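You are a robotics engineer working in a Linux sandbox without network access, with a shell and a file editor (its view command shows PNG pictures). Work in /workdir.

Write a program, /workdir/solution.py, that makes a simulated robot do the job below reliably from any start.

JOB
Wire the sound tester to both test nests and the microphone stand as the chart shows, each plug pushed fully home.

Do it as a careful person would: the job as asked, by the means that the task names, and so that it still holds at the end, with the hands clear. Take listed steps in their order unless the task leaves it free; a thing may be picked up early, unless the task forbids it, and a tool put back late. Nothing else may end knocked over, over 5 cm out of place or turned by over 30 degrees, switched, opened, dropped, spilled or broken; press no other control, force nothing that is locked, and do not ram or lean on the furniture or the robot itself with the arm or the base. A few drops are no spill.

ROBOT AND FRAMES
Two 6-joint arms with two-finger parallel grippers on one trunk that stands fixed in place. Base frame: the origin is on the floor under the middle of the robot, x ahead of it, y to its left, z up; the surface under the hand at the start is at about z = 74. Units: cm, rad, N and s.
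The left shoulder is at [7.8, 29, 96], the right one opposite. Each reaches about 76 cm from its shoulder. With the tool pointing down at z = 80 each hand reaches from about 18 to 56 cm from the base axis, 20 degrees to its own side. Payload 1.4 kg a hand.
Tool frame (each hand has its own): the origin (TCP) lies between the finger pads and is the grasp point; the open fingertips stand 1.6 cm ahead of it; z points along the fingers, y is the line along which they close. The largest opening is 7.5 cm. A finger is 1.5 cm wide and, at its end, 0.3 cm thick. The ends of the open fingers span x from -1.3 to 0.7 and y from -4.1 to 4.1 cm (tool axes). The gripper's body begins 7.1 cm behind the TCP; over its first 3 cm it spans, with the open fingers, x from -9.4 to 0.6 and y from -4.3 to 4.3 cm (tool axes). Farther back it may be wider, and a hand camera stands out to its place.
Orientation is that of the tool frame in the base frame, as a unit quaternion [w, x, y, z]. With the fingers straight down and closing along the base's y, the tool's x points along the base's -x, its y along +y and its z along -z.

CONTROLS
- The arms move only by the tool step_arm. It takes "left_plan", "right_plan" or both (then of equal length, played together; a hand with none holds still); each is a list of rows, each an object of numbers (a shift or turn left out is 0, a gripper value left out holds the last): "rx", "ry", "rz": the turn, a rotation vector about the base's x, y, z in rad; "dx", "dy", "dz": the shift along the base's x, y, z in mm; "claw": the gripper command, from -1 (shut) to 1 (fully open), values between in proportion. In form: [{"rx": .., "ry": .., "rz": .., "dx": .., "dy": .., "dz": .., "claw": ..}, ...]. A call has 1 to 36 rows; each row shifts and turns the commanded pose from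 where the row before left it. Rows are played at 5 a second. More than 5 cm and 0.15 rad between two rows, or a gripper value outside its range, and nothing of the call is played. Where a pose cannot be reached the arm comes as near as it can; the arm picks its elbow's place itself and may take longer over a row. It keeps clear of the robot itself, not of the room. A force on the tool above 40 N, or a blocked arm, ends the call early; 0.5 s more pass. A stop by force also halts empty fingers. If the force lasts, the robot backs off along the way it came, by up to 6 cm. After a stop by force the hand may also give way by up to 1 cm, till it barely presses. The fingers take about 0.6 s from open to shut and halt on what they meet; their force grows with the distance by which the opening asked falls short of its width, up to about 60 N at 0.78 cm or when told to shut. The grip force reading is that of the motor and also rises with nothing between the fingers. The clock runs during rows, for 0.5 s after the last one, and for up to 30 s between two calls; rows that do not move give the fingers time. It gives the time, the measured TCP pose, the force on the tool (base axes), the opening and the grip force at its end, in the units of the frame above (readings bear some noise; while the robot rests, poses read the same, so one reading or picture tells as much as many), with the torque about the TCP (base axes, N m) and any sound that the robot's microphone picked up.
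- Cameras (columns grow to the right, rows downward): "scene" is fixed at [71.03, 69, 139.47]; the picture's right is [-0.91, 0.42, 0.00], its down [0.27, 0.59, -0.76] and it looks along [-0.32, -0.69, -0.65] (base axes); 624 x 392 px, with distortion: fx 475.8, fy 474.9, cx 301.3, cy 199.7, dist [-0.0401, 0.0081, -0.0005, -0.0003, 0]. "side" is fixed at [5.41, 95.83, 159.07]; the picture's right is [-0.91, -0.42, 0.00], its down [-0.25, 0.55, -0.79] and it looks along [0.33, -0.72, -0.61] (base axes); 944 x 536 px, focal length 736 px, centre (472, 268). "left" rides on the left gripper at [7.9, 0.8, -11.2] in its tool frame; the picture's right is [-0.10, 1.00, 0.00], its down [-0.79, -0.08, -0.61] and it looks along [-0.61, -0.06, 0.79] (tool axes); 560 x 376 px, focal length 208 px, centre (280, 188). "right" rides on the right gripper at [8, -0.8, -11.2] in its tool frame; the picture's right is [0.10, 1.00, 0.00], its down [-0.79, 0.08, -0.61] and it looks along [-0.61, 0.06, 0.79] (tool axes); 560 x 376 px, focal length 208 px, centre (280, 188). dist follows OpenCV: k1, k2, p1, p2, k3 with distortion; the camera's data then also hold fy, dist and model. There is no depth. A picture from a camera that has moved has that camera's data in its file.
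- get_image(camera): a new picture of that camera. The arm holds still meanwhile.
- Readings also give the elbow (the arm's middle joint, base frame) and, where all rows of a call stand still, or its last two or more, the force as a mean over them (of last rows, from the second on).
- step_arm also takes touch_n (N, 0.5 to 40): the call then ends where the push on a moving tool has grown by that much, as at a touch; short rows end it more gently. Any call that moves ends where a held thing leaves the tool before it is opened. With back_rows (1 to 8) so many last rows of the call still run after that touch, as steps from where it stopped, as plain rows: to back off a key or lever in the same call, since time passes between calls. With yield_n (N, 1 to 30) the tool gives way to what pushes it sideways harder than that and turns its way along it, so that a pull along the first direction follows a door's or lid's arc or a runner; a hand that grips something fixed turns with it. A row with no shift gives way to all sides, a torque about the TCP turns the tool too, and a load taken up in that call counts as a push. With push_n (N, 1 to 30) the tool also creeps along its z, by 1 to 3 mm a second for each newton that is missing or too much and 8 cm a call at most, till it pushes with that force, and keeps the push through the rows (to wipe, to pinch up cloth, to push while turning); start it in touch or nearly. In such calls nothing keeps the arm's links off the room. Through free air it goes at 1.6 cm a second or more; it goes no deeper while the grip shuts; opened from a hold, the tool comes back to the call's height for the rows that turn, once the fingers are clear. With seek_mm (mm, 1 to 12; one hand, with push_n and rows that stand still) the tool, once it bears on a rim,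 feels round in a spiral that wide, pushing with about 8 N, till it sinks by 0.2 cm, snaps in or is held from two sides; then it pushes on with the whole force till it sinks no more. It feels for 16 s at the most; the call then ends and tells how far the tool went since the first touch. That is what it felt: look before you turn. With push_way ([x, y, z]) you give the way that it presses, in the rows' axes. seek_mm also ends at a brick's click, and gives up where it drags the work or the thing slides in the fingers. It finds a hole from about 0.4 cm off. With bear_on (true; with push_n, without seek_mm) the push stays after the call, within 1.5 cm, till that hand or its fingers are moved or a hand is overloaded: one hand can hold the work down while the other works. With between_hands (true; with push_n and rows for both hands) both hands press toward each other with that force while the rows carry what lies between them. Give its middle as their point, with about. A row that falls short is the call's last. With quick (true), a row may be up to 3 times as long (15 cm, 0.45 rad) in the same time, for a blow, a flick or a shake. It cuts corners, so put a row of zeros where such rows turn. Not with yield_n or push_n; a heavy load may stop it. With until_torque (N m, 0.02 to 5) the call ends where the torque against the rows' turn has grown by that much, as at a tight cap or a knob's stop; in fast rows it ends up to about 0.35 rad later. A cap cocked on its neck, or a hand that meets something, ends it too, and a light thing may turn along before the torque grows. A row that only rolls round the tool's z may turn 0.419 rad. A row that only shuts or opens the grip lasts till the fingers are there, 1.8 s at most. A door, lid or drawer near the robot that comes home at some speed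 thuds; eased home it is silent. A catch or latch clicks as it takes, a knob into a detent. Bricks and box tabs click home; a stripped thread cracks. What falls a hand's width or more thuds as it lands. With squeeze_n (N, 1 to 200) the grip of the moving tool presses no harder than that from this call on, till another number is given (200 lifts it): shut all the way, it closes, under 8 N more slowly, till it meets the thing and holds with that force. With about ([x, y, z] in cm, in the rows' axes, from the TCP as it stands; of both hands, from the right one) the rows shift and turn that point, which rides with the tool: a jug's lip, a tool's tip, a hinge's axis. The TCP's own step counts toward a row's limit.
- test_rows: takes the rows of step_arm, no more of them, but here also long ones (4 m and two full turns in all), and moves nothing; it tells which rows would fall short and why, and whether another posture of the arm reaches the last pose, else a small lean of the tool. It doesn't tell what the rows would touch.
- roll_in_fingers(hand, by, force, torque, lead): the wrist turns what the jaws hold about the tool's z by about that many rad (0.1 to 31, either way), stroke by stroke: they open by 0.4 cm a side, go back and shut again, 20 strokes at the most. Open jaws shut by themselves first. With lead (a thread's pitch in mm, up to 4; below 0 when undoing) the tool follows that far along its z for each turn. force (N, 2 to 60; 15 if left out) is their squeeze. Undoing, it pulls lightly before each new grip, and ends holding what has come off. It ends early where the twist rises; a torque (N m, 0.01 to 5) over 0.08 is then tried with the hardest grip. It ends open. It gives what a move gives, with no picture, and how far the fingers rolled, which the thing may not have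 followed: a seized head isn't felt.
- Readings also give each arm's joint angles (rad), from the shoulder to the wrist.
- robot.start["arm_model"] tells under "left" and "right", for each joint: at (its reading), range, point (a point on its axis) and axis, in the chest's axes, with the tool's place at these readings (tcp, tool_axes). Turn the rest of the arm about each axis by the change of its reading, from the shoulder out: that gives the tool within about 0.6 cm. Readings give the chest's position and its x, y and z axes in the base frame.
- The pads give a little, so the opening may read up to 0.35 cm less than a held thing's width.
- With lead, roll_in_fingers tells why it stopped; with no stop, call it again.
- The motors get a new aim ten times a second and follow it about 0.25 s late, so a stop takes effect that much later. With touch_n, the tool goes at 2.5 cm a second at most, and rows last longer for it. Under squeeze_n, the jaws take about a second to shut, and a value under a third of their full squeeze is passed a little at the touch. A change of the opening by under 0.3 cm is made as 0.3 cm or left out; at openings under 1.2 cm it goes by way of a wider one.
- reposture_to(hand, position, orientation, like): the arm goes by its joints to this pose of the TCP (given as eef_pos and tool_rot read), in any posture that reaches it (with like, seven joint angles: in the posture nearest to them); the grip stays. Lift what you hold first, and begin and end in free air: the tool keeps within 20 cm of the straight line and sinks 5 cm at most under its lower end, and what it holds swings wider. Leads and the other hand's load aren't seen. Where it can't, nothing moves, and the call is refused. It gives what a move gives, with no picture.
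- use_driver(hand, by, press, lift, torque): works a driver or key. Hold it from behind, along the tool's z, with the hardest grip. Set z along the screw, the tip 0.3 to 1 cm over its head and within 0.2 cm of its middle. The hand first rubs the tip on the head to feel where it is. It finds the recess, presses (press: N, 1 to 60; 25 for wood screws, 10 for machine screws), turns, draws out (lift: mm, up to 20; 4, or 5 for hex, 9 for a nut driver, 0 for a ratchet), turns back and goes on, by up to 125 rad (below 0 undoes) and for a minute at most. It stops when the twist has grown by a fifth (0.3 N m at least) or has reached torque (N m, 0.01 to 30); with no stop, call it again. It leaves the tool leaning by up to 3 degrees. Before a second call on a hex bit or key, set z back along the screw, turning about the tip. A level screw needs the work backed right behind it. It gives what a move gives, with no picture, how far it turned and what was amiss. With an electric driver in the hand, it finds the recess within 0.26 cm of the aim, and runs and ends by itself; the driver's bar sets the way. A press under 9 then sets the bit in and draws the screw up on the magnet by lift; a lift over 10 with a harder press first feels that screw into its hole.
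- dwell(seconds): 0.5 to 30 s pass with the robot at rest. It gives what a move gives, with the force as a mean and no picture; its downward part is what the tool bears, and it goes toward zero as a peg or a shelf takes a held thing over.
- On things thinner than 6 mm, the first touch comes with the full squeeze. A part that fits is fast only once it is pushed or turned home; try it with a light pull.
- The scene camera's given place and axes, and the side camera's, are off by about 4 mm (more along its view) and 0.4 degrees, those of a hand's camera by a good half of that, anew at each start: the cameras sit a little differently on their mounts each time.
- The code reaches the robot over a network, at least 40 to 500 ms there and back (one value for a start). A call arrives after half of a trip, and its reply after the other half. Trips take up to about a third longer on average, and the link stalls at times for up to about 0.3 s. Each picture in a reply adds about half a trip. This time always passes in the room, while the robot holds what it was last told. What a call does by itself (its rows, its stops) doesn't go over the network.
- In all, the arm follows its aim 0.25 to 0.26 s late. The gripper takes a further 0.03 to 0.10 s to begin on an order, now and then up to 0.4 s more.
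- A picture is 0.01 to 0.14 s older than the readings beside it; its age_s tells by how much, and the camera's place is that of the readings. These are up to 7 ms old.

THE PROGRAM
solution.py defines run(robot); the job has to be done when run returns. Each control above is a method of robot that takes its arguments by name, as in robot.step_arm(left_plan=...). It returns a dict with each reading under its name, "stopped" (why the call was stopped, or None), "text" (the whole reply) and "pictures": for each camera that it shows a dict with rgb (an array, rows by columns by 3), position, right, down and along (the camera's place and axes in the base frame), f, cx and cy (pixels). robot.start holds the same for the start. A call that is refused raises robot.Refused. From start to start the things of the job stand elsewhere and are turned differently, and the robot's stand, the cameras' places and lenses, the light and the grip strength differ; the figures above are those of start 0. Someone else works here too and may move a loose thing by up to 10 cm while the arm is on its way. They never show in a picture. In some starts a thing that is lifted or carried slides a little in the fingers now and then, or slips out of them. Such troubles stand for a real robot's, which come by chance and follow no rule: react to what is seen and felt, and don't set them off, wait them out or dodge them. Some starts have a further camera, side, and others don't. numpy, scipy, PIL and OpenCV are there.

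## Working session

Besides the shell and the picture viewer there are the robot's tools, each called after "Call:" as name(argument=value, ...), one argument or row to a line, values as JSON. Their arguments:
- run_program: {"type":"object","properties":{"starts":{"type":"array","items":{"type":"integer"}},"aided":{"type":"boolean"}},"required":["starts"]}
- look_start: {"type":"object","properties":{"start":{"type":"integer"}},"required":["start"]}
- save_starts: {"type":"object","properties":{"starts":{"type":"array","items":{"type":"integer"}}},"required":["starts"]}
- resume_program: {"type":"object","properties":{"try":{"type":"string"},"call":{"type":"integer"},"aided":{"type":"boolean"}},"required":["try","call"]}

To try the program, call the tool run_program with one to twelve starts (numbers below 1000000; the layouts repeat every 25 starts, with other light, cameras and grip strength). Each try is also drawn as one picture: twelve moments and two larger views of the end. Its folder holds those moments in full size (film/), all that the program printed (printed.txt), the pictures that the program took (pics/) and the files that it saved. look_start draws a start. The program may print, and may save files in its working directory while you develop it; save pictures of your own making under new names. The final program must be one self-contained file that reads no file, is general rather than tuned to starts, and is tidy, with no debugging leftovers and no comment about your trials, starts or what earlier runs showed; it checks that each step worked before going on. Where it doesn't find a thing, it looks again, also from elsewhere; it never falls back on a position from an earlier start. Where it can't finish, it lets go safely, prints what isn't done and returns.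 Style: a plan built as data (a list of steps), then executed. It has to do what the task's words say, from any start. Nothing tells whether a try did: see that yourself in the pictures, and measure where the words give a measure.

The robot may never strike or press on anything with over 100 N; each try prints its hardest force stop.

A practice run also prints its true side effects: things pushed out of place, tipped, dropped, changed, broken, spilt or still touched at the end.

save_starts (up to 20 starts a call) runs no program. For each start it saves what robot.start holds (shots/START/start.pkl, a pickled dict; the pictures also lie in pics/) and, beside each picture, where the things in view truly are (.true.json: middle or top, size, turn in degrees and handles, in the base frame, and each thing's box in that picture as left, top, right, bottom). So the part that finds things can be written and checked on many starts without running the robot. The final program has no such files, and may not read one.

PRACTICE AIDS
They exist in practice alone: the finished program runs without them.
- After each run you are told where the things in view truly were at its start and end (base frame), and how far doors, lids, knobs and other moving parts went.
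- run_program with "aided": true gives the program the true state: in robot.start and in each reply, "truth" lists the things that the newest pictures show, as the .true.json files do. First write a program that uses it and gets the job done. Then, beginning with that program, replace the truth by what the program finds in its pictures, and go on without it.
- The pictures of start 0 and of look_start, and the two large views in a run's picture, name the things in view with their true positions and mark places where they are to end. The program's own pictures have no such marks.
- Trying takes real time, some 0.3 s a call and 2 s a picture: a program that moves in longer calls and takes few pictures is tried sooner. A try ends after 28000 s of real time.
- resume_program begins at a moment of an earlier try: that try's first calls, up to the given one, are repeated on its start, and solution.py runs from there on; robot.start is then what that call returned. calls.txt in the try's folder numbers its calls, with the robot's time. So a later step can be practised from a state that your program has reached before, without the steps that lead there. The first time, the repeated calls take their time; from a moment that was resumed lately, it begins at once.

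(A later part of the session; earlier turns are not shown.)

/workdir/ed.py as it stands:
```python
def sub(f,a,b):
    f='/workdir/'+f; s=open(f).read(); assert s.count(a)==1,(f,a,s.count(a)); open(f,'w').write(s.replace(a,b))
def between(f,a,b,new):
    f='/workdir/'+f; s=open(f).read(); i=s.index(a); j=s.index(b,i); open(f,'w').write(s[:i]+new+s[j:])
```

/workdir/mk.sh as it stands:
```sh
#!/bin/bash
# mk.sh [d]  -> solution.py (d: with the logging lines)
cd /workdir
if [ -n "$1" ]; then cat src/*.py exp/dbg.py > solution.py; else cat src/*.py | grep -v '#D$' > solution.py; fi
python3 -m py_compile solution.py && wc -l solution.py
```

```bash
cd /workdir && cp -r src src_029 && ./mk.sh && grep -n "log(\|SPY\|truth\|open(\|pickle\|#D" solution.py; awk 'length>120' solution.py; python3 -m pyflakes solution.py 2>&1 | head; grep -n "#" solution.py | cut -c1-170; head -12 solution.py
```

```text
1724 solution.py
136:                     0.1 * np.log(total)], -1).astype(np.float32)
340:    ring, middle = (np.log(sample(view.rgb, view.project(points))[..., 0] + 15) for points in (rings, middles))
400:            level = np.log(np.minimum(rgb[..., 0], 1.15 * rgb[..., 2]) + 20)
550:        return np.log(sample(view.lab, view.project(points, *mount))[:, 0] + 10)
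python3.13: No module named pyflakes
48:# ---------------------------------------------------------------- pictures
139:# ---------------------------------------------------------------- the station
141:# Build of the station in cm. Origin: on the bench under the tester's middle socket.
142:BODIES = {  # lowest corner, highest corner, colour
149:SOCKETS = {  # body, place along the row, colour
157:BENCH = 74.0  # about, above the floor
158:PLACED = 0.58  # share of the station's edges that a view has to show where expected, for its pose to be trusted
344:# ---------------------------------------------------------------- plugs
354:    nose: np.ndarray  # middle of the body's front face
355:    way: np.ndarray  # in which the pin points
555:# ---------------------------------------------------------------- leads
559:SURE = 0.62  # score of a plug that is surely one
568:        self.loose = [None, None]  # its unplugged ends, as last seen
570:        self.stuck = set()  # the sockets in which an end stands without having snapped in
571:        self.tried = []  # the ways in which its ends have been taken up
572:        self.failures = dict.fromkeys(sockets, 0)  # at getting an end into each socket
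574:        self.mixed_up = False  # whether its loose ends may be confused with those of its twin, of the same colour
575:        self.blocked = []  # the places on the boxes' edges at which an end wouldn't tilt
610:            drag = min(shift @ way, 0) * way  # a cable draws its plug along rear first
627:            else:  # a lead is laid out with its ends side by side
682:# ---------------------------------------------------------------- the arms
714:        self.errors = np.zeros(10)  # of the six joints, then the base's place and heading in the station's frame
718:        self.sag = np.zeros(6)  # what the joints need on top of their aim to carry the arm
719:        self.held = None  # the plug in the fingers, in the tool's frame
859:# ---------------------------------------------------------------- motion
861:OPEN = 2.4  # cm between the fingers on their way to a plug
862:STIFFNESS = np.array([80.0, 80, 80, 10, 10, 10]) * 100  # N cm per rad
863:PLAY = np.array([8.0, 15, 14, 15, 11, 11]) / 1000  # rad by which friction keeps a joint behind its command
888:        self.heard = set()  # a plug snaps as it goes home, and pops as it comes out
989:# ---------------------------------------------------------------- grips
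1072:    onward: bool  # to the socket; else it is laid down elsewhere, for another grip or the other arm
1075:# ---------------------------------------------------------------- plugging in
1077:SLANT = np.radians(30)  # of a plug in the fingers: when it is upright, the hand and its camera then clear the bench
1079:FINGER_BACK = np.array([-1.9, 0, 0.07])  # a point on the fingers' sloping back edge
1081:EDGE_PITCH = {"red": 0.38, "white": 0.3, "yellow": 0.05}  # of the hand, at which a slanted pin still clears the bench
1082:STANDBY = (-6, 0, 4)  # the offset at which a plug is turned upright
1353:# ---------------------------------------------------------------- the job
1356:TRIES = 5  # in a row for one end of a lead
1363:        self.views = []  # of the bench as it is now
1364:        self.busy = None  # the arm that is down among the leads
1365:        self.refuge = None  # where the plug that it holds can be laid down
1368:    # ------------------------------------------------------------ getting about
1396:    # ------------------------------------------------------------ finding things
1483:    # ------------------------------------------------------------ handling plugs
1687:# ---------------------------------------------------------------- the plan
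1692:    action: partial  # tells whether it has worked
1706:        *wiring(anew=1),  # the later rounds only make up for what is missing
import itertools
import re
from dataclasses import dataclass, replace
from functools import partial

import cv2
import numpy as np
from scipy import ndimage
from scipy.spatial.transform import Rotation

HANDS = ("left", "right")
UP = np.array([0.0, 0.0, 1.0])
```

```bash
cd /workdir && cat src/20_view.py src/30_station.py | grep -v '#D$'
```

```text
# ---------------------------------------------------------------- pictures

class View:
    """A picture with its camera; the columns of R are right, down and along."""

    def __init__(self, data):
        self.p = np.array(data["position"], float)
        self.R = Rotation.from_matrix(np.array([data["right"], data["down"], data["along"]]).T).as_matrix()
        self.K = np.array([[data["f"], 0, data["cx"] - 0.5], [0, data.get("fy", data["f"]), data["cy"] - 0.5],
                           [0, 0, 1.0]])
        self.dist = np.array(data.get("dist", np.zeros(5)), float)
        self.rgb = np.asarray(data["rgb"], np.float32)
        self.lab = cv2.cvtColor(self.rgb / 255, cv2.COLOR_RGB2Lab)
        self.free = np.ones(self.rgb.shape[:2], np.float32)
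        self.maps, self.quality = {}, 0.0

    def project(self, points, p=None, R=None):
        local = (points - (self.p if p is None else p)) @ (self.R if R is None else R)
        depth = np.maximum(local[..., 2], 1e-3)
        x, y = np.clip(local[..., 0] / depth, -3, 3), np.clip(local[..., 1] / depth, -3, 3)
        k1, k2, p1, p2, k3 = self.dist
        r = np.minimum(x * x + y * y, 1.0)
        gain = 1 + r * (k1 + r * (k2 + r * k3))
        x, y = x * gain + 2 * p1 * x * y + p2 * (r + 2 * x * x), y * gain + p1 * (r + 2 * y * y) + 2 * p2 * x * y
        return np.stack([x * self.K[0, 0] + self.K[0, 2], y * self.K[1, 1] + self.K[1, 2]], -1)

    def rays(self, pixels):
        flat = cv2.undistortPoints(np.reshape(pixels, (-1, 1, 2)).astype(float), self.K, self.dist)[:, 0]
        return unit(np.c_[flat, np.ones(len(flat))] @ self.R.T).reshape(np.shape(pixels)[:-1] + (3,))

    def sees(self, points):
        return sample(self.free, self.project(points)) > 0.99


def sample(image, pixels):
    """Interpolated values at pixels of any shape; zero outside the image."""
    flat = np.reshape(pixels, (-1, 2)).astype(np.float32)
    padded = np.pad(flat, ((0, 1024 - len(flat) % 1024), (0, 0))).reshape(-1, 1024, 2)
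    values = cv2.remap(image, padded, None, cv2.INTER_LINEAR)
    return values.reshape((-1,) + image.shape[2:])[:len(flat)].reshape(np.shape(pixels)[:-1] + image.shape[2:])


def across(view, points, tangents):
    """Pixels of points on edges, and the edges' normals in the picture."""
    pixels = view.project(points)
    along = unit(view.project(points + 0.05 * tangents) - pixels)
    return pixels, np.stack([along[:, 1], -along[:, 0]], -1)


def find_edges(view, pixels, normals, reach, contrast=None, spread=1.5):
    """Offset along each normal to the likeliest edge, and a weight for it.

    contrast is the expected direction of the colour step, or zero where it is unknown."""
    steps = np.arange(-reach - 1, reach + 1.01, 0.5)
    side = np.stack([-normals[:, 1], normals[:, 0]], -1)
    places = pixels[:, None] + steps[None, :, None] * normals[:, None]
    profile = np.mean([sample(view.lab, places + t * side[:, None]) for t in np.linspace(-spread, spread, 5)], 0)
    slope = ndimage.gaussian_filter1d(profile, 1.4, axis=1, order=1, mode="nearest") * 2
    strength = np.linalg.norm(slope, axis=2)
    if contrast is not None:
        strength = np.where(contrast.any(1)[:, None], np.einsum("nsc,nc->ns", slope, contrast), strength)
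    peak = np.zeros(strength.shape, bool)
    peak[:, 2:-2] = (strength[:, 2:-2] >= strength[:, 1:-3]) & (strength[:, 2:-2] > strength[:, 3:-1])
    merit = np.where(peak, np.sqrt(np.maximum(strength, 0)) * np.exp(-0.7 * (steps / reach) ** 2), 0)
    best, rows = np.clip(merit.argmax(1), 1, len(steps) - 2), np.arange(len(pixels))
    a, b, c = (strength[rows, best + i] for i in (-1, 0, 1))
    offset = steps[best] + np.clip(0.25 * (a - c) / np.minimum(a - 2 * b + c, -1e-6), -0.5, 0.5)
    clear = (sample(view.free, places[:, [0, -1]]) > 0.99).all(1)
    return offset, np.clip((b - 1.0) / 4.0, 0, 1) * (merit.max(1) > 0) * clear


def fit_edges(place, start, prior, information, pixels, normals, weights, scale):
    """Robust least squares for the parameters with which place() puts its pixels on the found edges."""
    x = start.copy()
    for _ in range(5):
        now = place(x)
        error = ((now - pixels) * normals).sum(1)
        jacobian = np.stack([((place(x + d) - now) * normals).sum(1) for d in 1e-4 * np.eye(len(x))], 1) / 1e-4
        w = weights / (1 + (error / scale) ** 2) ** 2
        normal = (jacobian.T * w) @ jacobian + information
        x = x - np.linalg.solve(normal, (jacobian.T * w) @ error + information @ (x - prior))
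    return x, normal, ((place(x) - pixels) * normals).sum(1)


def tint(rgb):
    """Colour apart from brightness, and a little of the brightness."""
    total = rgb.sum(-1) + 40
    return np.stack([(rgb[..., 0] - rgb[..., 1]) / total, (rgb[..., 2] - (rgb[..., 0] + rgb[..., 1]) / 2) / total,
                     0.1 * np.log(total)], -1).astype(np.float32)


# ---------------------------------------------------------------- the station

# Build of the station in cm. Origin: on the bench under the tester's middle socket.
BODIES = {  # lowest corner, highest corner, colour
    "nest 1": ((-3.0, 15.8, 0.1), (16.0, 28.2, 4.2), (55, 95, 160)),
    "tester": ((-3.0, -12.0, 0.1), (19.4, 12.0, 4.8), (180, 185, 182)),
    "nest 2": ((-3.0, -28.2, 0.1), (16.0, -15.8, 4.2), (215, 120, 40)),
    "stand": ((-3.0, -37.1, 0.1), (11.9, -31.3, 4.2), (55, 55, 60)),
}
SPEAKERS = [((6.3, y - 5.3, 4.2), (15.3, y + 5.3, 9.0)) for y in (22.0, -22.0)]
SOCKETS = {  # body, place along the row, colour
    "nest 1 AUDIO": ("nest 1", 24.6, "white"), "nest 1 POWER": ("nest 1", 19.4, "red"),
    "tester POWER 1": ("tester", 9.0, "red"), "tester AUDIO 1": ("tester", 4.5, "white"),
    "tester AUDIO 2": ("tester", 0.0, "white"), "tester POWER 2": ("tester", -4.5, "red"),
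    "tester MIC": ("tester", -9.0, "yellow"), "nest 2 POWER": ("nest 2", -19.4, "red"),
    "nest 2 AUDIO": ("nest 2", -24.6, "white"), "stand MIC": ("stand", -34.2, "yellow"),
}
FRONT, RING_RADIUS, BEVEL = -3.0, 1.12, 0.28
BENCH = 74.0  # about, above the floor
PLACED = 0.58  # share of the station's edges that a view has to show where expected, for its pose to be trusted
PAINT = {"red": (190, 55, 55), "white": (225, 225, 222), "yellow": (220, 185, 50), "bench": (40, 85, 72)}


def socket_place(name):
    body, y, _ = SOCKETS[name]
    return np.array([0.0, y, BODIES[body][1][2]])


def ground_height(points, margin=0.0, seated=()):
    """Height of what stands under points: the bench, the station's bodies, or the plugs in the seated sockets."""
    height = np.zeros(np.shape(points)[:-1])
    plugs = [(socket_place(name) - [0.7, 1.5, 0], socket_place(name) + [0.7, 1.5, 5.0]) for name in seated]
    for low, high, *_ in list(BODIES.values()) + SPEAKERS + plugs:
        over = ((points[..., :2] > np.subtract(low[:2], margin)) & (points[..., :2] < np.add(high[:2], margin))).all(-1)
        height = np.maximum(height, over * high[2])
    return height


def cast(origin, rays):
    """Distance to, and colour of, what each ray meets on the bare station; NaN colour where unknown."""
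    rays = np.where(np.abs(rays) < 1e-9, 1e-9, rays)
    distance = np.where(rays[..., 2] < 0, -origin[2] / rays[..., 2], 1e3)
    spot = origin + rays * distance[..., None]
    on_bench = (np.abs(spot[..., 0] + 6) < 26) & (np.abs(spot[..., 1] + 3) < 37)
    colour = np.where(on_bench[..., None], PAINT["bench"], np.nan)
    for low, high, paint in list(BODIES.values()) + [(*s, (np.nan,) * 3) for s in SPEAKERS]:
        a, b = (low - origin) / rays, (high - origin) / rays
        enter = np.minimum(a, b)
        near = enter.max(-1)
        hit = (near < np.maximum(a, b).min(-1)) & (near > 0) & (near < distance)
        distance = np.where(hit, near, distance)
        colour[hit] = np.where(enter[hit].argmax(-1) == 2, 1.0, 0.7)[:, None] * paint
    spot = origin + rays * distance[..., None]
    for name, (_, _, paint) in SOCKETS.items():
        colour[np.linalg.norm(spot - socket_place(name), axis=-1) < RING_RADIUS] = PAINT[paint]
    return distance, colour


def station_edges(eye):
    """Points along the bodies' rounded edges and the sockets' rings, their tangents, and how far each is trusted."""
    points, tangents, outward = [], [], []
    for low, high, _ in BODIES.values():
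        core = np.array([low, high]) + [[BEVEL], [-BEVEL]]
        for axis, count in enumerate((18, 24, 9)):
            u, v = (axis + 1) % 3, (axis + 2) % 3
            for i, j, t in np.ndindex(2, 2, count):
                point, out = np.zeros((2, 3))
                point[[axis, u, v]] = np.interp(t, (-1, count), core[:, axis]), core[i, u], core[j, v]
                out[[u, v]] = 2 * i - 1, 2 * j - 1
                points.append(point)
                tangents.append(np.eye(3)[axis])
                outward.append(out / np.sqrt(2))
    grazing = unit(np.cross(tangents, np.array(points) - eye))
    lean = (grazing * outward).sum(1, keepdims=True)
    outline = np.abs(lean) > 0.707
    keep = outline[:, 0] | (np.array(outward)[:, 2] > 0)
    trust = list(np.where(outline[:, 0], 0.5, 0.2)[keep])
    points = list((points + BEVEL * np.where(outline, grazing * np.sign(lean), outward))[keep])
    tangents = list(np.array(tangents)[keep])
    for name in SOCKETS:
        for angle in np.arange(20) * np.pi / 10:
            points.append(socket_place(name) + RING_RADIUS * heading(angle))
            tangents.append(heading(angle + np.pi / 2))
            trust.append(1.0)
    return np.array(points), np.array(tangents), np.array(trust)


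def visible_edges(view):
    """The station's edges in sight, with the colour step that each should show."""
    points, tangents, trust = station_edges(view.p)
    rays = points - view.p
    keep = view.sees(points) & (cast(view.p, unit(rays))[0] > np.linalg.norm(rays, axis=1) - 1.0)
    points, tangents, trust = points[keep], tangents[keep], trust[keep]
    if len(points) < 20:
        return None
    pixels, normals = across(view, points, tangents)
    sides = np.stack([cast(view.p, view.rays(pixels + s * normals))[1] for s in (-1.0, 1.0)])
    lab = cv2.cvtColor(np.nan_to_num(sides).astype(np.float32) / 255, cv2.COLOR_RGB2Lab)
    step = lab[1] - lab[0]
    telling = ~np.isnan(sides).any((0, 2)) & (np.linalg.norm(step[:, 1:], axis=1) + 0.5 * abs(step[:, 0]) > 20)
    return points, tangents, trust, unit(step) * telling[:, None]


def aim_by_colour(view, reach):
    """Turn the camera so that the station's painted areas fall where the picture has them."""
    size = np.array(view.free.shape[::-1]) // 2
    margin = reach // 2
    grid = np.stack(np.meshgrid(*(np.arange(-margin, n + margin) * 2 + 0.5 for n in size)), -1)
    model = tint(cast(view.p, view.rays(grid))[1])
    known = (~np.isnan(model[..., 0])).astype(np.float32)
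    free = (cv2.resize(view.free, size, interpolation=cv2.INTER_AREA) > 0.99).astype(np.float32)
    seen = tint(cv2.resize(view.rgb, size, interpolation=cv2.INTER_AREA))
    best = (-np.inf, None)
    for roll in np.arange(-2, 3) * reach * 0.0015:
        spin = cv2.getRotationMatrix2D(tuple(view.K[:2, 2] / 2 + margin), np.degrees(roll), 1)
        a, mask = (cv2.warpAffine(m, spin, known.shape[::-1]) for m in (np.nan_to_num(model), known))
        score = masked_match(a, mask, seen, free)
        row, column = np.unravel_index(score.argmax(), score.shape)
        if score.max() > best[0]:
            best = (score.max(), np.r_[np.array([margin - row, column - margin]) * 2 / view.K[0, 0], roll])
    view.R = view.R @ turn(best[1])


def masked_match(large, large_mask, small, small_mask):
    """Normalised correlation of two masked colour images at each place of the small one in the large."""
    def slide(a, b):
        return cv2.matchTemplate(np.float32(a), np.float32(b), cv2.TM_CCORR)
    count = np.maximum(slide(large_mask, small_mask), 1)
    cross = spread_a = spread_b = 0
    for c in range(3):
        a, b = large[..., c] * large_mask, small[..., c] * small_mask
        sum_a, sum_b = slide(a, small_mask), slide(large_mask, b)
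        cross = cross + slide(a, b) - sum_a * sum_b / count
        spread_a = spread_a + slide(a * large[..., c], small_mask) - sum_a ** 2 / count
        spread_b = spread_b + slide(large_mask, b * small[..., c]) - sum_b ** 2 / count
    return cross / np.sqrt(np.maximum(spread_a, 1) * np.maximum(spread_b, 1))


def register(view, pivot, covariance, reaches, by_colour=False):
    """Fit the camera's pose to the station's edges.

    Gives the share of edges found, the change (a shift, and a turn about pivot) and its covariance."""
    p0, R0 = view.p, view.R
    if by_colour:
        aim_by_colour(view, 40)
    first_turn = turn_between(R0, view.R)
    x = np.r_[p0 - pivot - turn(first_turn) @ (p0 - pivot), first_turn]

    def pose(x):
        change = turn(x[3:])
        return pivot + x[:3] + change @ (p0 - pivot), change @ R0

    for reach in reaches:
        edges = visible_edges(view)
        if edges is None:
            return 0.0, x, covariance
        points, tangents, trust, contrast = edges
        pixels, normals = across(view, points, tangents)
        offset, weights = find_edges(view, pixels, normals, reach, contrast)
        x, normal, error = fit_edges(lambda x: view.project(points, *pose(x)), x, np.zeros(6),
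                                     np.linalg.inv(covariance), pixels + offset[:, None] * normals, normals,
                                     weights * trust, 0.35 * reach + 0.3)
        view.p, view.R = pose(x)
    return np.mean((np.abs(error) < 1.0) & (weights > 0)), x, np.linalg.inv(normal)


def find_station(view):
    """Move a view from the base frame into the station's; gives the base's place and heading there, or None."""
    def grid(xs, ys):
        return np.stack(np.broadcast_arrays(xs[:, None], ys[None], 4.4), -1)

    area = grid(np.arange(5, 95, 0.5), np.arange(-80, 80, 0.5)) + UP * BENCH
    around = grid(np.arange(-20, 20, 0.5), np.arange(-44, 44, 0.5))
    seen, free = tint(sample(view.rgb, view.project(area))), np.float32(view.sees(area))

    def match(angle, eye):
        spots, eye = around @ turn(UP * angle), eye @ turn(UP * angle)
        model = tint(cast(eye, unit(spots - eye))[1])
        known = np.float32(~np.isnan(model[..., 0]) & (np.abs(spots[..., 0] - 2) < 13))
        score = masked_match(seen, free, np.nan_to_num(model), known)
        score *= (cv2.matchTemplate(free, known, cv2.TM_CCORR).clip(0) / known.sum()) ** 0.3
        return score.max(), angle, area[np.unravel_index(score.argmax(), score.shape)] - around[0, 0]

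    p, R, fits = view.p, view.R, []
    rough = max((match(angle, UP * 1000) for angle in (-0.25, 0, 0.25)), key=lambda guess: guess[0])[2]
    guesses = [match(angle, p - rough) for angle in np.radians(np.arange(-24, 25, 3))]
    guesses.sort(key=lambda guess: -guess[0])
    for (_, angle, origin), by_colour in itertools.product(guesses[:3], (False, True)):
        view.p, view.R = (p - origin) @ turn(UP * angle), turn(-UP * angle) @ R
        doubt = np.diag([1.5, 1.5, 0.8, 0.03, 0.03, 0.06]) ** 2
        fits.append((register(view, np.zeros(3), doubt, (8, 5, 3, 2, 2), by_colour)[0], view.p, view.R))
    view.quality, view.p, view.R = max(fits, key=lambda fit: fit[0])
    base = view.R @ R.T
    angle = np.arctan2(base[1, 0], base[0, 0])
    return np.r_[turn(UP * angle) @ (view.p @ base - p), angle] if view.quality > 0.65 else None


def hole_contrast(view, socket):
    """How much darker than its ring the middle of a socket is: about 1 if it is empty, 0 if a plug covers it."""
    middles = socket_place(socket) + [(x, y, 0) for x, y in itertools.product(np.linspace(-0.2, 0.2, 5), repeat=2)]
    rings = middles[:, None] + 0.65 * np.array([heading(angle) for angle in np.arange(12) * np.pi / 6])
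    ring, middle = (np.log(sample(view.rgb, view.project(points))[..., 0] + 15) for points in (rings, middles))
    return float((np.sort(ring)[:, 1] - middle).max() * view.sees(middles).all())
```

```bash
cd /workdir && python3 - <<'E'
from ed import *
sub('src/10_base.py','import itertools\n','''"""Wires the sound tester to both test nests and the microphone stand.

The hand cameras find the station and the plugs, and the station's known build shows where each hand truly is. A plug
is picked off the bench, tilted in the fingers on a box's edge, set into its socket and pushed till it snaps in.
"""
import itertools
''')
E
./mk.sh && cp solution.py final_030.py && rm -rf src_029 && cp -r src src_030
```

```text
1729 solution.py
```

Call:
run_program(
  starts=[400,401,402,403,404,405,406,407,408,409,410,411],
  aided=false,
)

```text
start 400: the program ran to its end; ended at 1030 s after 531 calls; force stops 0; side effects: none; picture: runs/030_start400/film.png
truly, at the start (base frame, cm): red lead middle [47.4, 26.9, 74.2]; red plug middle [43.3, 34.8, 74.6], turned -114.0 degrees; red plug middle [41.2, 30.0, 74.6], turned -114.0 degrees; white lead middle [43.8, 11.9, 74.3]; white plug middle [33.8, 14.7, 74.6], turned -97.0 degrees; white plug middle [33.2, 9.6, 74.6], turned -97.0 degrees; white lead middle [42.6, -4.9, 74.3]; white plug middle [34.3, 2.8, 74.6], turned -120.0 degrees; white plug middle [31.7, -1.6, 74.6], turned -120.0 degrees; red lead middle [35.0, -3.7, 74.7]; red plug middle [24.2, -3.9, 74.6], turned -74.0 degrees; red plug middle [25.6, -8.9, 74.6], turned -74.0 degrees; yellow lead middle [39.5, -29.4, 74.3]; yellow plug middle [31.2, -20.4, 74.7], turned -125.0 degrees; yellow plug middle [28.2, -24.6, 74.7], turned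 -125.0 degrees; test speaker middle [63.8, -16.0, 80.6], turned -90.0 degrees
truly, at the end (base frame, cm): red lead middle [55.8, 18.9, 86.8]; red plug middle [53.0, 25.4, 79.7], turned -105.0 degrees; red plug middle [53.0, 15.1, 80.3], turned -68.0 degrees; white lead middle [53.6, 18.5, 81.6]; white plug middle [53.0, 30.6, 79.5], turned 155.0 degrees; white plug middle [53.0, 10.5, 80.1], turned -121.0 degrees; white lead middle [52.8, -6.7, 82.4]; white plug middle [53.0, 6.0, 80.1], turned -126.0 degrees; white plug middle [53.0, -18.6, 79.5], turned -12.0 degrees; red lead middle [55.7, -4.2, 88.6]; red plug middle [53.0, 1.5, 80.3], turned -166.0 degrees; red plug middle [53.0, -13.4, 79.7], turned -80.0 degrees; yellow lead middle [56.5, -16.5, 83.2]; yellow plug middle [53.0, -3.0, 79.3], turned 130.0 degrees; yellow plug middle [53.0, -28.2, 78.7], turned -96.0 degrees
All leads are plugged in.

start 401: the program ran to its end; ended at 1127 s after 569 calls; force stops 0; side effects: none; picture: runs/030_start401/film.png
truly, at the start (base frame, cm): red lead middle [42.3, 16.6, 74.3]; red plug middle [35.3, 22.1, 74.6], turned -71.0 degrees; red plug middle [37.0, 17.2, 74.6], turned -71.0 degrees; white lead middle [39.3, 2.2, 74.3]; white plug middle [29.3, 5.1, 74.6], turned -95.0 degrees; white plug middle [28.9, -0.1, 74.6], turned -96.0 degrees; white lead middle [34.3, -0.9, 74.6]; white plug middle [23.6, -4.9, 74.6], turned -56.0 degrees; white plug middle [26.5, -9.2, 74.6], turned -56.0 degrees; red lead middle [36.9, -15.5, 74.3]; red plug middle [26.2, -15.1, 74.6], turned -78.0 degrees; red plug middle [27.2, -20.1, 74.6], turned -79.0 degrees; yellow lead middle [40.0, -32.2, 74.3]; yellow plug middle [29.3, -35.5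, 74.7], turned -63.0 degrees; yellow plug middle [31.6, -40.1, 74.7], turned -63.0 degrees; test speaker middle [58.8, -26.0, 80.6], turned -90.0 degrees
truly, at the end (base frame, cm): red lead middle [48.2, 6.1, 83.4]; red plug middle [48.0, 15.4, 79.7], turned -97.0 degrees; red plug middle [48.0, 5.1, 80.4], turned -127.0 degrees; white lead middle [47.0, 8.9, 81.8]; white plug middle [48.1, 20.6, 79.5], turned -176.0 degrees; white plug middle [48.0, 0.5, 80.1], turned -133.0 degrees; white lead middle [48.7, -15.4, 84.4]; white plug middle [48.0, -28.6, 79.5], turned 65.0 degrees; white plug middle [48.0, -4.0, 80.1], turned -52.0 degrees; red lead middle [51.0, -14.5, 83.9]; red plug middle [48.0, -8.5, 80.3], turned -108.0 degrees; red plug middle [48.0, -23.4, 79.7], turned -90.0 degrees; yellow lead middle [51.6, -26.4, 86.8]; yellow plug middle [48.0, -13.0, 79.3], turned -96.0 degrees; yellow plug middle [48.0, -38.2, 78.7], turned -109.0 degrees; test speaker middle [58.8, -26.0, 80.6], turned -90.0 degrees
All leads are plugged in.

start 402: the program ran to its end; ended at 1675 s after 802 calls; force stops 1, the hardest at 40 N; side effects: none; picture: runs/030_start402/film.png
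truly, at the start (base frame, cm): red lead middle [40.2, 43.0, 74.3]; red plug middle [29.1, 41.4, 74.6], turned -68.0 degrees; red plug middle [31.0, 36.6, 74.6], turned -68.0 degrees; white lead middle [36.4, 23.3, 74.3]; white plug middle [25.5, 24.1, 74.6], turned -81.0 degrees; white plug middle [26.3, 19.0, 74.6], turned -81.0 degrees; white lead middle [41.0, 8.3, 74.3]; white plug middle [30.9, 13.5, 74.6], turned -104.0 degrees; white plug middle [29.6, 8.5, 74.6], turned -104.0 degrees; red lead middle [36.0, -3.4, 74.3]; red plug middle [26.5, 1.7, 74.6], turned -104.0 degrees; red plug middle [25.3, -3.3, 74.6], turned -104.0 degrees; yellow lead middle [47.6, -12.0, 74.3]; yellow plug middle [41.1, -10.5, 74.7], turned -105.0 degrees; yellow plug middle [39.7, -15.5, 74.7], turned -105.0 degrees; test speaker middle [63.8, 38.0, 80.6], turned -90.0 degrees
truly, at the end (base frame, cm): red lead middle [51.7, 33.1, 80.2]; red plug middle [53.0, 35.4, 79.7], turned -70.0 degrees; red plug middle [53.0, 25.0, 80.3], turned 39.0 degrees; white lead middle [58.0, 30.6, 84.2]; white plug middle [53.1, 40.6, 79.5], turned -123.0 degrees; white plug middle [53.0, 20.5, 80.1], turned -110.0 degrees; white lead middle [53.2, 3.1, 83.9]; white plug middle [53.0, 16.0, 80.1], turned -120.0 degrees; white plug middle [53.0, -8.6, 79.5], turned -17.0 degrees; red lead middle [54.9, 2.0, 82.9]; red plug middle [53.0, -3.4, 79.7], turned -50.0 degrees; red plug middle [53.0, 11.5, 80.4], turned 4.0 degrees; yellow lead middle [52.1, -6.9, 86.6]; yellow plug middle [53.0, 7.0, 79.3], turned -68.0 degrees; yellow plug middle [53.0, -18.2, 78.7], turned -83.0 degrees; test speaker middle [63.8, 38.0, 80.6], turned -90.0 degrees
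yellow lead: something holds the hand back
stopped in row 4 (left hand): the force on the tool passed its limit at 40 N (the readings are from after the stop); the commanded pose is now the measured one
red lead: the plug isn't where it was
All leads are plugged in.

start 403: the program ran to its end; ended at 965 s after 561 calls; force stops 0; side effects: none; picture: runs/030_start403/film.png
truly, at the start (base frame, cm): red lead middle [48.3, 20.1, 75.8]; red plug middle [40.5, 24.8, 74.6], turned -81.0 degrees; red plug middle [41.4, 19.7, 74.6], turned -81.0 degrees; white lead middle [37.1, 10.7, 74.3]; white plug middle [26.1, 11.0, 74.6], turned -78.0 degrees; white plug middle [27.2, 6.0, 74.6], turned -78.0 degrees; white lead middle [42.9, -6.0, 74.3]; white plug middle [34.1, 1.2, 74.6], turned -116.0 degrees; white plug middle [31.8, -3.5, 74.6], turned -116.0 degrees; red lead middle [45.7, -16.7, 74.5]; red plug middle [38.1, -10.7, 74.6], turned -112.0 degrees; red plug middle [36.1, -15.5, 74.6], turned -112.0 degrees; yellow lead middle [44.8, -33.5, 74.3]; yellow plug middle [35.3, -35.0, 74.7], turned -96.0 degrees; yellow plug middle [34.7, -40.1, 74.7], turned -96.0 degrees; test speaker middle [63.8, 23.0, 80.6], turned -90.0 degrees
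truly, at the end (base frame, cm): red lead middle [55.7, 12.9, 86.5]; red plug middle [53.1, 20.4, 79.7], turned -90.0 degrees; red plug middle [53.0, 10.0, 80.3], turned -49.0 degrees; white lead middle [56.6, 14.7, 85.7]; white plug middle [53.0, 25.6, 79.5], turned -158.0 degrees; white plug middle [53.0, 5.5, 80.1], turned -124.0 degrees; white lead middle [53.4, -11.8, 83.9]; white plug middle [53.0, 1.0, 80.1], turned -130.0 degrees; white plug middle [53.0, -23.6, 79.5], turned -36.0 degrees; red lead middle [53.1, -11.6, 82.6]; red plug middle [53.0, -3.5, 80.3], turned -87.0 degrees; red plug middle [53.0, -18.4, 79.7], turned -86.0 degrees; yellow lead middle [54.4, -20.8, 83.9]; yellow plug middle [53.0, -33.2, 78.7], turned -83.0 degrees; yellow plug middle [53.0, -8.0, 79.3], turned -36.0 degrees
red lead: the plug is held too near its nose
All leads are plugged in.

start 404: the program ran to its end; ended at 1227 s after 708 calls; force stops 0; side effects: none; picture: runs/030_start404/film.png
truly, at the start (base frame, cm): red lead middle [34.8, 27.1, 74.3]; red plug middle [23.7, 27.7, 74.6], turned -80.0 degrees; red plug middle [24.6, 22.6, 74.6], turned -80.0 degrees; white lead middle [37.3, 3.5, 74.3]; white plug middle [27.1, 7.5, 74.6], turned -98.0 degrees; white plug middle [26.4, 2.3, 74.6], turned -98.0 degrees; white lead middle [40.4, -2.4, 74.5]; white plug middle [35.3, -4.0, 74.6], turned -125.0 degrees; white plug middle [32.4, -8.2, 74.6], turned -124.0 degrees; red lead middle [33.5, -8.8, 74.5]; red plug middle [22.7, -7.0, 74.6], turned -79.0 degrees; red plug middle [23.6, -12.1, 74.6], turned -79.0 degrees; yellow lead middle [35.8, -20.6, 74.3]; yellow plug middle [24.1, -24.4, 74.7], turned -60.0 degrees; yellow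 plug middle [26.7, -28.9, 74.7], turned -60.0 degrees; test speaker middle [58.8, -21.0, 80.6], turned -90.0 degrees
truly, at the end (base frame, cm): red lead middle [46.9, 17.7, 80.2]; red plug middle [48.0, 20.4, 79.7], turned -96.0 degrees; red plug middle [48.0, 10.0, 80.3], turned 21.0 degrees; white lead middle [47.9, 14.0, 81.9]; white plug middle [48.1, 25.6, 79.5], turned 165.0 degrees; white plug middle [48.0, 5.5, 80.1], turned -131.0 degrees; white lead middle [47.5, -10.5, 81.7]; white plug middle [48.0, 1.0, 80.1], turned -129.0 degrees; white plug middle [48.0, -23.6, 79.5], turned -127.0 degrees; red lead middle [52.8, -12.5, 85.5]; red plug middle [48.0, -3.5, 80.3], turned -50.0 degrees; red plug middle [48.1, -18.4, 79.7], turned -49.0 degrees; yellow lead middle [51.8, -20.3, 87.0]; yellow plug middle [48.0, -8.0, 79.3], turned -91.0 degrees; yellow plug middle [48.0, -33.2, 78.7], turned -86.0 degrees; test speaker middle [58.8, 23.0, 80.6], turned -90.0 degrees
white lead: the plug won't tilt in the fingers
white lead: the plug won't tilt in the fingers
white lead: there is no plug between the fingers
All leads are plugged in.

start 405: the program ran to its end; ended at 1089 s after 576 calls; force stops 0; side effects: none; picture: runs/030_start405/film.png
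truly, at the start (base frame, cm): red lead middle [41.0, 15.6, 74.3]; red plug middle [30.8, 20.2, 74.6], turned -101.0 degrees; red plug middle [29.8, 15.1, 74.6], turned -101.0 degrees; white lead middle [47.2, 3.9, 75.5]; white plug middle [40.6, 2.4, 74.6], turned -83.0 degrees; white plug middle [41.2, -2.7, 74.6], turned -83.0 degrees; white lead middle [40.0, 2.3, 74.5]; white plug middle [29.8, 7.2, 74.6], turned -104.0 degrees; white plug middle [28.5, 2.2, 74.6], turned -104.0 degrees; red lead middle [37.7, -11.5, 74.3]; red plug middle [27.1, -12.8, 74.6], turned -69.0 degrees; red plug middle [28.9, -17.6, 74.6], turned -69.0 degrees; yellow lead middle [47.0, -24.6, 74.3]; yellow plug middle [38.4, -21.6, 74.7], turned -88.0 degrees; yellow plug middle [38.6, -26.8, 74.7], turned -88.0 degrees; test speaker middle [63.8, -21.0, 80.6], turned -90.0 degrees
truly, at the end (base frame, cm): red lead middle [56.0, 14.7, 90.1]; red plug middle [53.0, 20.4, 79.7], turned -109.0 degrees; red plug middle [53.0, 10.0, 80.3], turned -67.0 degrees; white lead middle [52.0, -10.1, 83.0]; white plug middle [53.0, 1.0, 80.1], turned -129.0 degrees; white plug middle [53.0, -23.6, 79.5], turned -73.0 degrees; white lead middle [51.8, 14.1, 82.3]; white plug middle [53.0, 25.6, 79.5], turned -86.0 degrees; white plug middle [53.0, 5.5, 80.1], turned -76.0 degrees; red lead middle [54.0, -9.6, 89.8]; red plug middle [53.0, -3.5, 80.3], turned -105.0 degrees; red plug middle [53.0, -18.4, 79.7], turned -67.0 degrees; yellow lead middle [53.8, -20.6, 87.4]; yellow plug middle [53.0, -8.0, 79.3], turned -38.0 degrees; yellow plug middle [53.0, -33.2, 78.7], turned -88.0 degrees
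white lead: the plug is held too near its nose
All leads are plugged in.

start 406: the program ran to its end; ended at 2137 s after 1063 calls; force stops 0; side effects: none; picture: runs/030_start406/film.png
truly, at the start (base frame, cm): red lead middle [35.4, 16.7, 74.3]; red plug middle [24.3, 16.0, 74.6], turned -73.0 degrees; red plug middle [25.8, 11.0, 74.6], turned -73.0 degrees; white lead middle [46.0, 1.4, 74.9]; white plug middle [38.2, 4.7, 74.6], turned -108.0 degrees; white plug middle [36.7, -0.3, 74.6], turned -108.0 degrees; white lead middle [37.2, 4.5, 74.3]; white plug middle [25.9, 3.7, 74.6], turned -73.0 degrees; white plug middle [27.5, -1.3, 74.6], turned -73.0 degrees; red lead middle [45.2, -18.6, 74.3]; red plug middle [35.1, -17.2, 74.6], turned -65.0 degrees; red plug middle [37.3, -21.8, 74.6], turned -65.0 degrees; yellow lead middle [43.4, -34.7, 74.3]; yellow plug middle [32.1, -36.3, 74.7], turned -81.0 degrees; yellow plug middle [32.9, -41.4, 74.7], turned -81.0 degrees; test speaker middle [63.8, -26.0, 80.6], turned -90.0 degrees
truly, at the end (base frame, cm): red lead middle [53.1, 11.3, 82.7]; red plug middle [53.0, 15.4, 79.7], turned -116.0 degrees; red plug middle [53.0, 5.0, 80.4], turned 4.0 degrees; white lead middle [50.4, -1.1, 78.6]; white plug middle [48.5, -3.4, 75.8], turned 52.0 degrees; white plug middle [53.0, 0.5, 80.1], turned 157.0 degrees; white lead middle [51.0, -13.9, 81.4]; white plug middle [53.0, -28.6, 79.5], turned -151.0 degrees; white plug middle [53.0, -4.0, 80.1], turned -41.0 degrees; red lead middle [51.7, -18.2, 81.1]; red plug middle [53.0, -8.5, 80.3], turned -110.0 degrees; red plug middle [53.0, -23.4, 79.7], turned -81.0 degrees; yellow lead middle [56.6, -26.8, 83.9];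 yellow plug middle [53.0, -13.0, 79.3], turned -135.0 degrees; yellow plug middle [53.0, -38.2, 78.7], turned -109.0 degrees
white lead: something holds the hand back
white lead: something holds the hand back
white lead: something holds the hand back
white lead: something holds the hand back
white lead: something holds the hand back
Not done: join tester AUDIO 1 to nest 1 AUDIO

start 407: the program ran to its end; ended at 1634 s after 977 calls; force stops 0; side effects: none; picture: runs/030_start407/film.png
truly, at the start (base frame, cm): red lead middle [41.3, 29.2, 74.3]; red plug middle [34.4, 36.9, 74.6], turned -81.0 degrees; red plug middle [35.2, 31.8, 74.6], turned -81.0 degrees; white lead middle [33.0, 13.9, 74.3]; white plug middle [22.8, 18.0, 74.6], turned -98.0 degrees; white plug middle [22.1, 12.9, 74.6], turned -98.0 degrees; white lead middle [34.4, 2.3, 74.3]; white plug middle [23.0, 2.7, 74.6], turned -79.0 degrees; white plug middle [24.0, -2.4, 74.6], turned -79.0 degrees; red lead middle [41.4, -9.1, 74.2]; red plug middle [34.3, -5.2, 74.6], turned -109.0 degrees; red plug middle [32.6, -10.1, 74.6], turned -109.0 degrees; yellow lead middle [42.1, -20.8, 75.4]; yellow plug middle [33.2, -18.8, 74.7], turned -69.0 degrees; yellow plug middle [35.1, -23.6, 74.7], turned -69.0 degrees; test speaker middle [58.8, -16.0, 80.6], turned -90.0 degrees
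truly, at the end (base frame, cm): red lead middle [52.5, 17.9, 81.9]; red plug middle [48.0, 25.4, 79.7], turned -103.0 degrees; red plug middle [48.0, 15.0, 80.3], turned -133.0 degrees; white lead middle [49.8, 19.1, 84.8]; white plug middle [48.0, 30.6, 79.5], turned -89.0 degrees; white plug middle [48.0, 10.5, 80.1], turned -117.0 degrees; white lead middle [48.9, -5.5, 85.1]; white plug middle [48.0, -18.6, 79.5], turned 150.0 degrees; white plug middle [48.0, 6.0, 80.1], turned -128.0 degrees; red lead middle [50.2, -4.5, 85.5]; red plug middle [48.0, 1.4, 80.4], turned -133.0 degrees; red plug middle [48.0, -13.4, 79.7], turned -60.0 degrees; yellow lead middle [46.9, -17.1, 85.2]; yellow plug middle [48.0, -3.0, 79.3], turned -157.0 degrees; yellow plug middle [48.0, -28.2, 78.7], turned -103.0 degrees; test speaker middle [58.8, 28.0, 80.6], turned -90.0 degrees
yellow lead: the pin doesn't find the hole
white lead: there is no plug between the fingers
All leads are plugged in.

start 408: the program ran to its end; ended at 1479 s after 747 calls; force stops 0; side effects: none; picture: runs/030_start408/film.png
truly, at the start (base frame, cm): red lead middle [47.3, 18.1, 76.1]; red plug middle [41.0, 26.4, 74.6], turned -128.0 degrees; red plug middle [37.9, 22.4, 74.6], turned -128.0 degrees; white lead middle [37.9, 11.6, 74.3]; white plug middle [27.0, 11.7, 74.6], turned -77.0 degrees; white plug middle [28.2, 6.7, 74.6], turned -77.0 degrees; white lead middle [45.2, -3.9, 74.2]; white plug middle [35.3, -2.2, 74.6], turned -88.0 degrees; white plug middle [35.5, -7.4, 74.6], turned -88.0 degrees; red lead middle [42.3, -16.3, 74.3]; red plug middle [32.3, -12.3, 74.6], turned -98.0 degrees; red plug middle [31.6, -17.4, 74.6], turned -98.0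 degrees; yellow lead middle [44.4, -29.1, 74.3]; yellow plug middle [34.1, -33.4, 74.7], turned -69.0 degrees; yellow plug middle [35.9, -38.2, 74.7], turned -69.0 degrees; test speaker middle [63.8, 23.0, 80.6], turned -90.0 degrees
truly, at the end (base frame, cm): red lead middle [52.0, 12.9, 87.2]; red plug middle [53.0, 20.4, 79.8], turned -90.0 degrees; red plug middle [53.0, 10.0, 80.3], turned -68.0 degrees; white lead middle [51.0, 15.3, 87.4]; white plug middle [53.0, 5.5, 80.1], turned 10.0 degrees; white plug middle [53.0, 25.6, 79.5], turned 4.0 degrees; white lead middle [53.3, -9.5, 82.7]; white plug middle [53.0, 1.0, 80.1], turned -120.0 degrees; white plug middle [53.0, -23.6, 79.5], turned -53.0 degrees; red lead middle [53.5, -13.4, 82.5]; red plug middle [53.1, -3.5, 80.4], turned -177.0 degrees; red plug middle [53.0, -18.4, 79.7], turned -89.0 degrees; yellow lead middle [57.7, -20.5, 85.7]; yellow plug middle [53.0, -8.0, 79.3], turned -73.0 degrees; yellow plug middle [53.0, -33.2, 78.7], turned -102.0 degrees; test speaker middle [63.8, 23.0, 80.6], turned -90.0 degrees
white lead: the plug doesn't snap in
stopped in row 16 (left hand): the arm was blocked; the commanded pose is now the measured one
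white lead: the plug isn't where it was
white lead: the plug isn't where it was
All leads are plugged in.

start 409: the program ran to its end; ended at 1025 s after 587 calls; force stops 1, the hardest at 40 N; side effects: none; picture: runs/030_start409/film.png
truly, at the start (base frame, cm): red lead middle [40.1, 19.7, 74.2]; red plug middle [30.5, 23.9, 74.6], turned -86.0 degrees; red plug middle [30.9, 18.7, 74.6], turned -86.0 degrees; white lead middle [40.3, 7.2, 75.5]; white plug middle [30.1, 8.6, 74.6], turned -78.0 degrees; white plug middle [31.5, 3.2, 74.6], turned -78.0 degrees; white lead middle [31.9, 4.4, 74.3]; white plug middle [20.5, 3.7, 74.6], turned -73.0 degrees; white plug middle [22.0, -1.3, 74.6], turned -73.0 degrees; red lead middle [34.5, -12.9, 74.3]; red plug middle [24.4, -9.4, 74.6], turned -95.0 degrees; red plug middle [23.9, -14.5, 74.6], turned -95.0 degrees; yellow lead middle [38.4, -31.5, 74.3]; yellow plug middle [28.6, -29.3, 74.7], turned -114.0 degrees; yellow plug middle [26.5, -34.0, 74.7], turned -114.0 degrees; test speaker middle [58.8, -21.0, 80.6], turned -90.0 degrees
truly, at the end (base frame, cm): red lead middle [48.6, 15.3, 81.5]; red plug middle [48.0, 20.4, 79.8], turned -93.0 degrees; red plug middle [48.0, 10.0, 80.3], turned -85.0 degrees; white lead middle [48.1, 11.7, 83.8]; white plug middle [48.0, 5.5, 80.1], turned -94.0 degrees; white plug middle [48.0, 25.6, 79.5], turned -69.0 degrees; white lead middle [47.5, -8.9, 83.8]; white plug middle [48.0, -23.6, 79.5], turned -179.0 degrees; white plug middle [48.0, 1.1, 80.1], turned -133.0 degrees; red lead middle [49.4, -10.3, 84.8]; red plug middle [48.0, -3.5, 80.3], turned -86.0 degrees; red plug middle [48.0, -18.4, 79.7], turned -84.0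 degrees; yellow lead middle [51.8, -21.7, 84.8]; yellow plug middle [48.0, -8.0, 79.3], turned -73.0 degrees; yellow plug middle [48.0, -33.2, 78.7], turned -102.0 degrees; test speaker middle [58.8, 23.0, 80.6], turned -90.0 degrees
white lead: the plug isn't where it was
stopped in row 10 (right hand): the force on the tool passed its limit at 40 N (the readings are from after the stop); the commanded pose is now the measured one
All leads are plugged in.

start 410: the program ran to its end; ended at 1178 s after 667 calls; force stops 0; side effects: none; picture: runs/030_start410/film.png
truly, at the start (base frame, cm): red lead middle [42.9, 34.8, 74.2]; red plug middle [32.3, 39.1, 74.6], turned -90.0 degrees; red plug middle [32.3, 33.9, 74.6], turned -90.0 degrees; white lead middle [45.2, 21.9, 74.3]; white plug middle [36.8, 25.2, 74.6], turned -110.0 degrees; white plug middle [35.0, 20.4, 74.6], turned -110.0 degrees; white lead middle [47.2, 10.8, 74.4]; white plug middle [41.7, 13.9, 74.6], turned -116.0 degrees; white plug middle [39.4, 9.3, 74.6], turned -116.0 degrees; red lead middle [39.5, 3.3, 74.3]; red plug middle [28.8, 6.2, 74.6], turned -76.0 degrees; red plug middle [30.1, 1.1, 74.6], turned -76.0 degrees; yellow lead middle [47.4, -13.6, 74.3]; yellow plug middle [40.0, -16.4, 74.7], turned -79.0 degrees; yellow plug middle [41.0, -21.4, 74.7], turned -79.0 degrees; test speaker middle [63.8, 38.0, 80.6], turned -90.0 degrees
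truly, at the end (base frame, cm): red lead middle [53.9, 32.9, 82.4]; red plug middle [53.0, 35.4, 79.7], turned -72.0 degrees; red plug middle [53.0, 25.0, 80.3], turned 39.0 degrees; white lead middle [52.9, 29.7, 82.2]; white plug middle [53.1, 40.6, 79.5], turned -90.0 degrees; white plug middle [53.0, 20.5, 80.1], turned -111.0 degrees; white lead middle [51.4, 3.3, 84.7]; white plug middle [53.0, -8.5, 79.5], turned -57.0 degrees; white plug middle [53.0, 16.0, 80.1], turned -112.0 degrees; red lead middle [55.4, 1.1, 82.4]; red plug middle [53.1, 11.5, 80.4], turned -141.0 degrees; red plug middle [53.0, -3.4, 79.7], turned -71.0 degrees; yellow lead middle [52.8, -7.1, 86.7]; yellow plug middle [53.0, 7.0, 79.3], turned -70.0 degrees; yellow plug middle [53.0, -18.2, 78.7], turned -86.0 degrees; test speaker middle [63.8, 38.0, 80.6], turned -90.0 degrees
All leads are plugged in.

start 411: the program ran to its end; ended at 876 s after 516 calls; force stops 0; side effects: none; picture: runs/030_start411/film.png
truly, at the start (base frame, cm): red lead middle [37.7, 18.4, 74.3]; red plug middle [29.4, 25.8, 74.6], turned -118.0 degrees; red plug middle [26.9, 21.2, 74.6], turned -118.0 degrees; white lead middle [43.4, 8.1, 74.3]; white plug middle [33.0, 12.0, 74.6], turned -90.0 degrees; white plug middle [32.9, 6.9, 74.6], turned -90.0 degrees; white lead middle [39.2, -7.9, 74.4]; white plug middle [30.7, 0.6, 74.6], turned -126.0 degrees; white plug middle [29.0, -4.8, 74.6], turned -119.0 degrees; red lead middle [35.9, -15.0, 74.3]; red plug middle [26.0, -11.5, 74.6], turned -97.0 degrees; red plug middle [25.0, -16.4, 74.6], turned -96.0 degrees; yellow lead middle [42.1, -18.2, 74.4]; yellow plug middle [30.2, -21.0, 74.7], turned -64.0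 degrees; yellow plug middle [32.5, -25.9, 74.7], turned -63.0 degrees; test speaker middle [63.8, 23.0, 80.6], turned -90.0 degrees
truly, at the end (base frame, cm): red lead middle [59.4, 14.0, 85.8]; red plug middle [53.0, 20.4, 79.7], turned -92.0 degrees; red plug middle [53.0, 10.0, 80.3], turned -50.0 degrees; white lead middle [53.5, 13.5, 82.5]; white plug middle [53.1, 25.6, 79.5], turned -176.0 degrees; white plug middle [53.0, 5.5, 80.1], turned -128.0 degrees; white lead middle [55.1, -11.3, 88.2]; white plug middle [53.0, 1.0, 80.1], turned -131.0 degrees; white plug middle [53.1, -23.6, 79.5], turned -20.0 degrees; red lead middle [56.5, -10.1, 89.0]; red plug middle [53.1, -3.5, 80.3], turned -106.0 degrees; red plug middle [53.0, -18.4, 79.7], turned -67.0 degrees; yellow lead middle [56.5, -20.3, 87.7]; yellow plug middle [53.0, -8.0, 79.3], turned -92.0 degrees; yellow plug middle [53.0, -33.2, 78.7], turned -103.0 degrees
All leads are plugged in.
```

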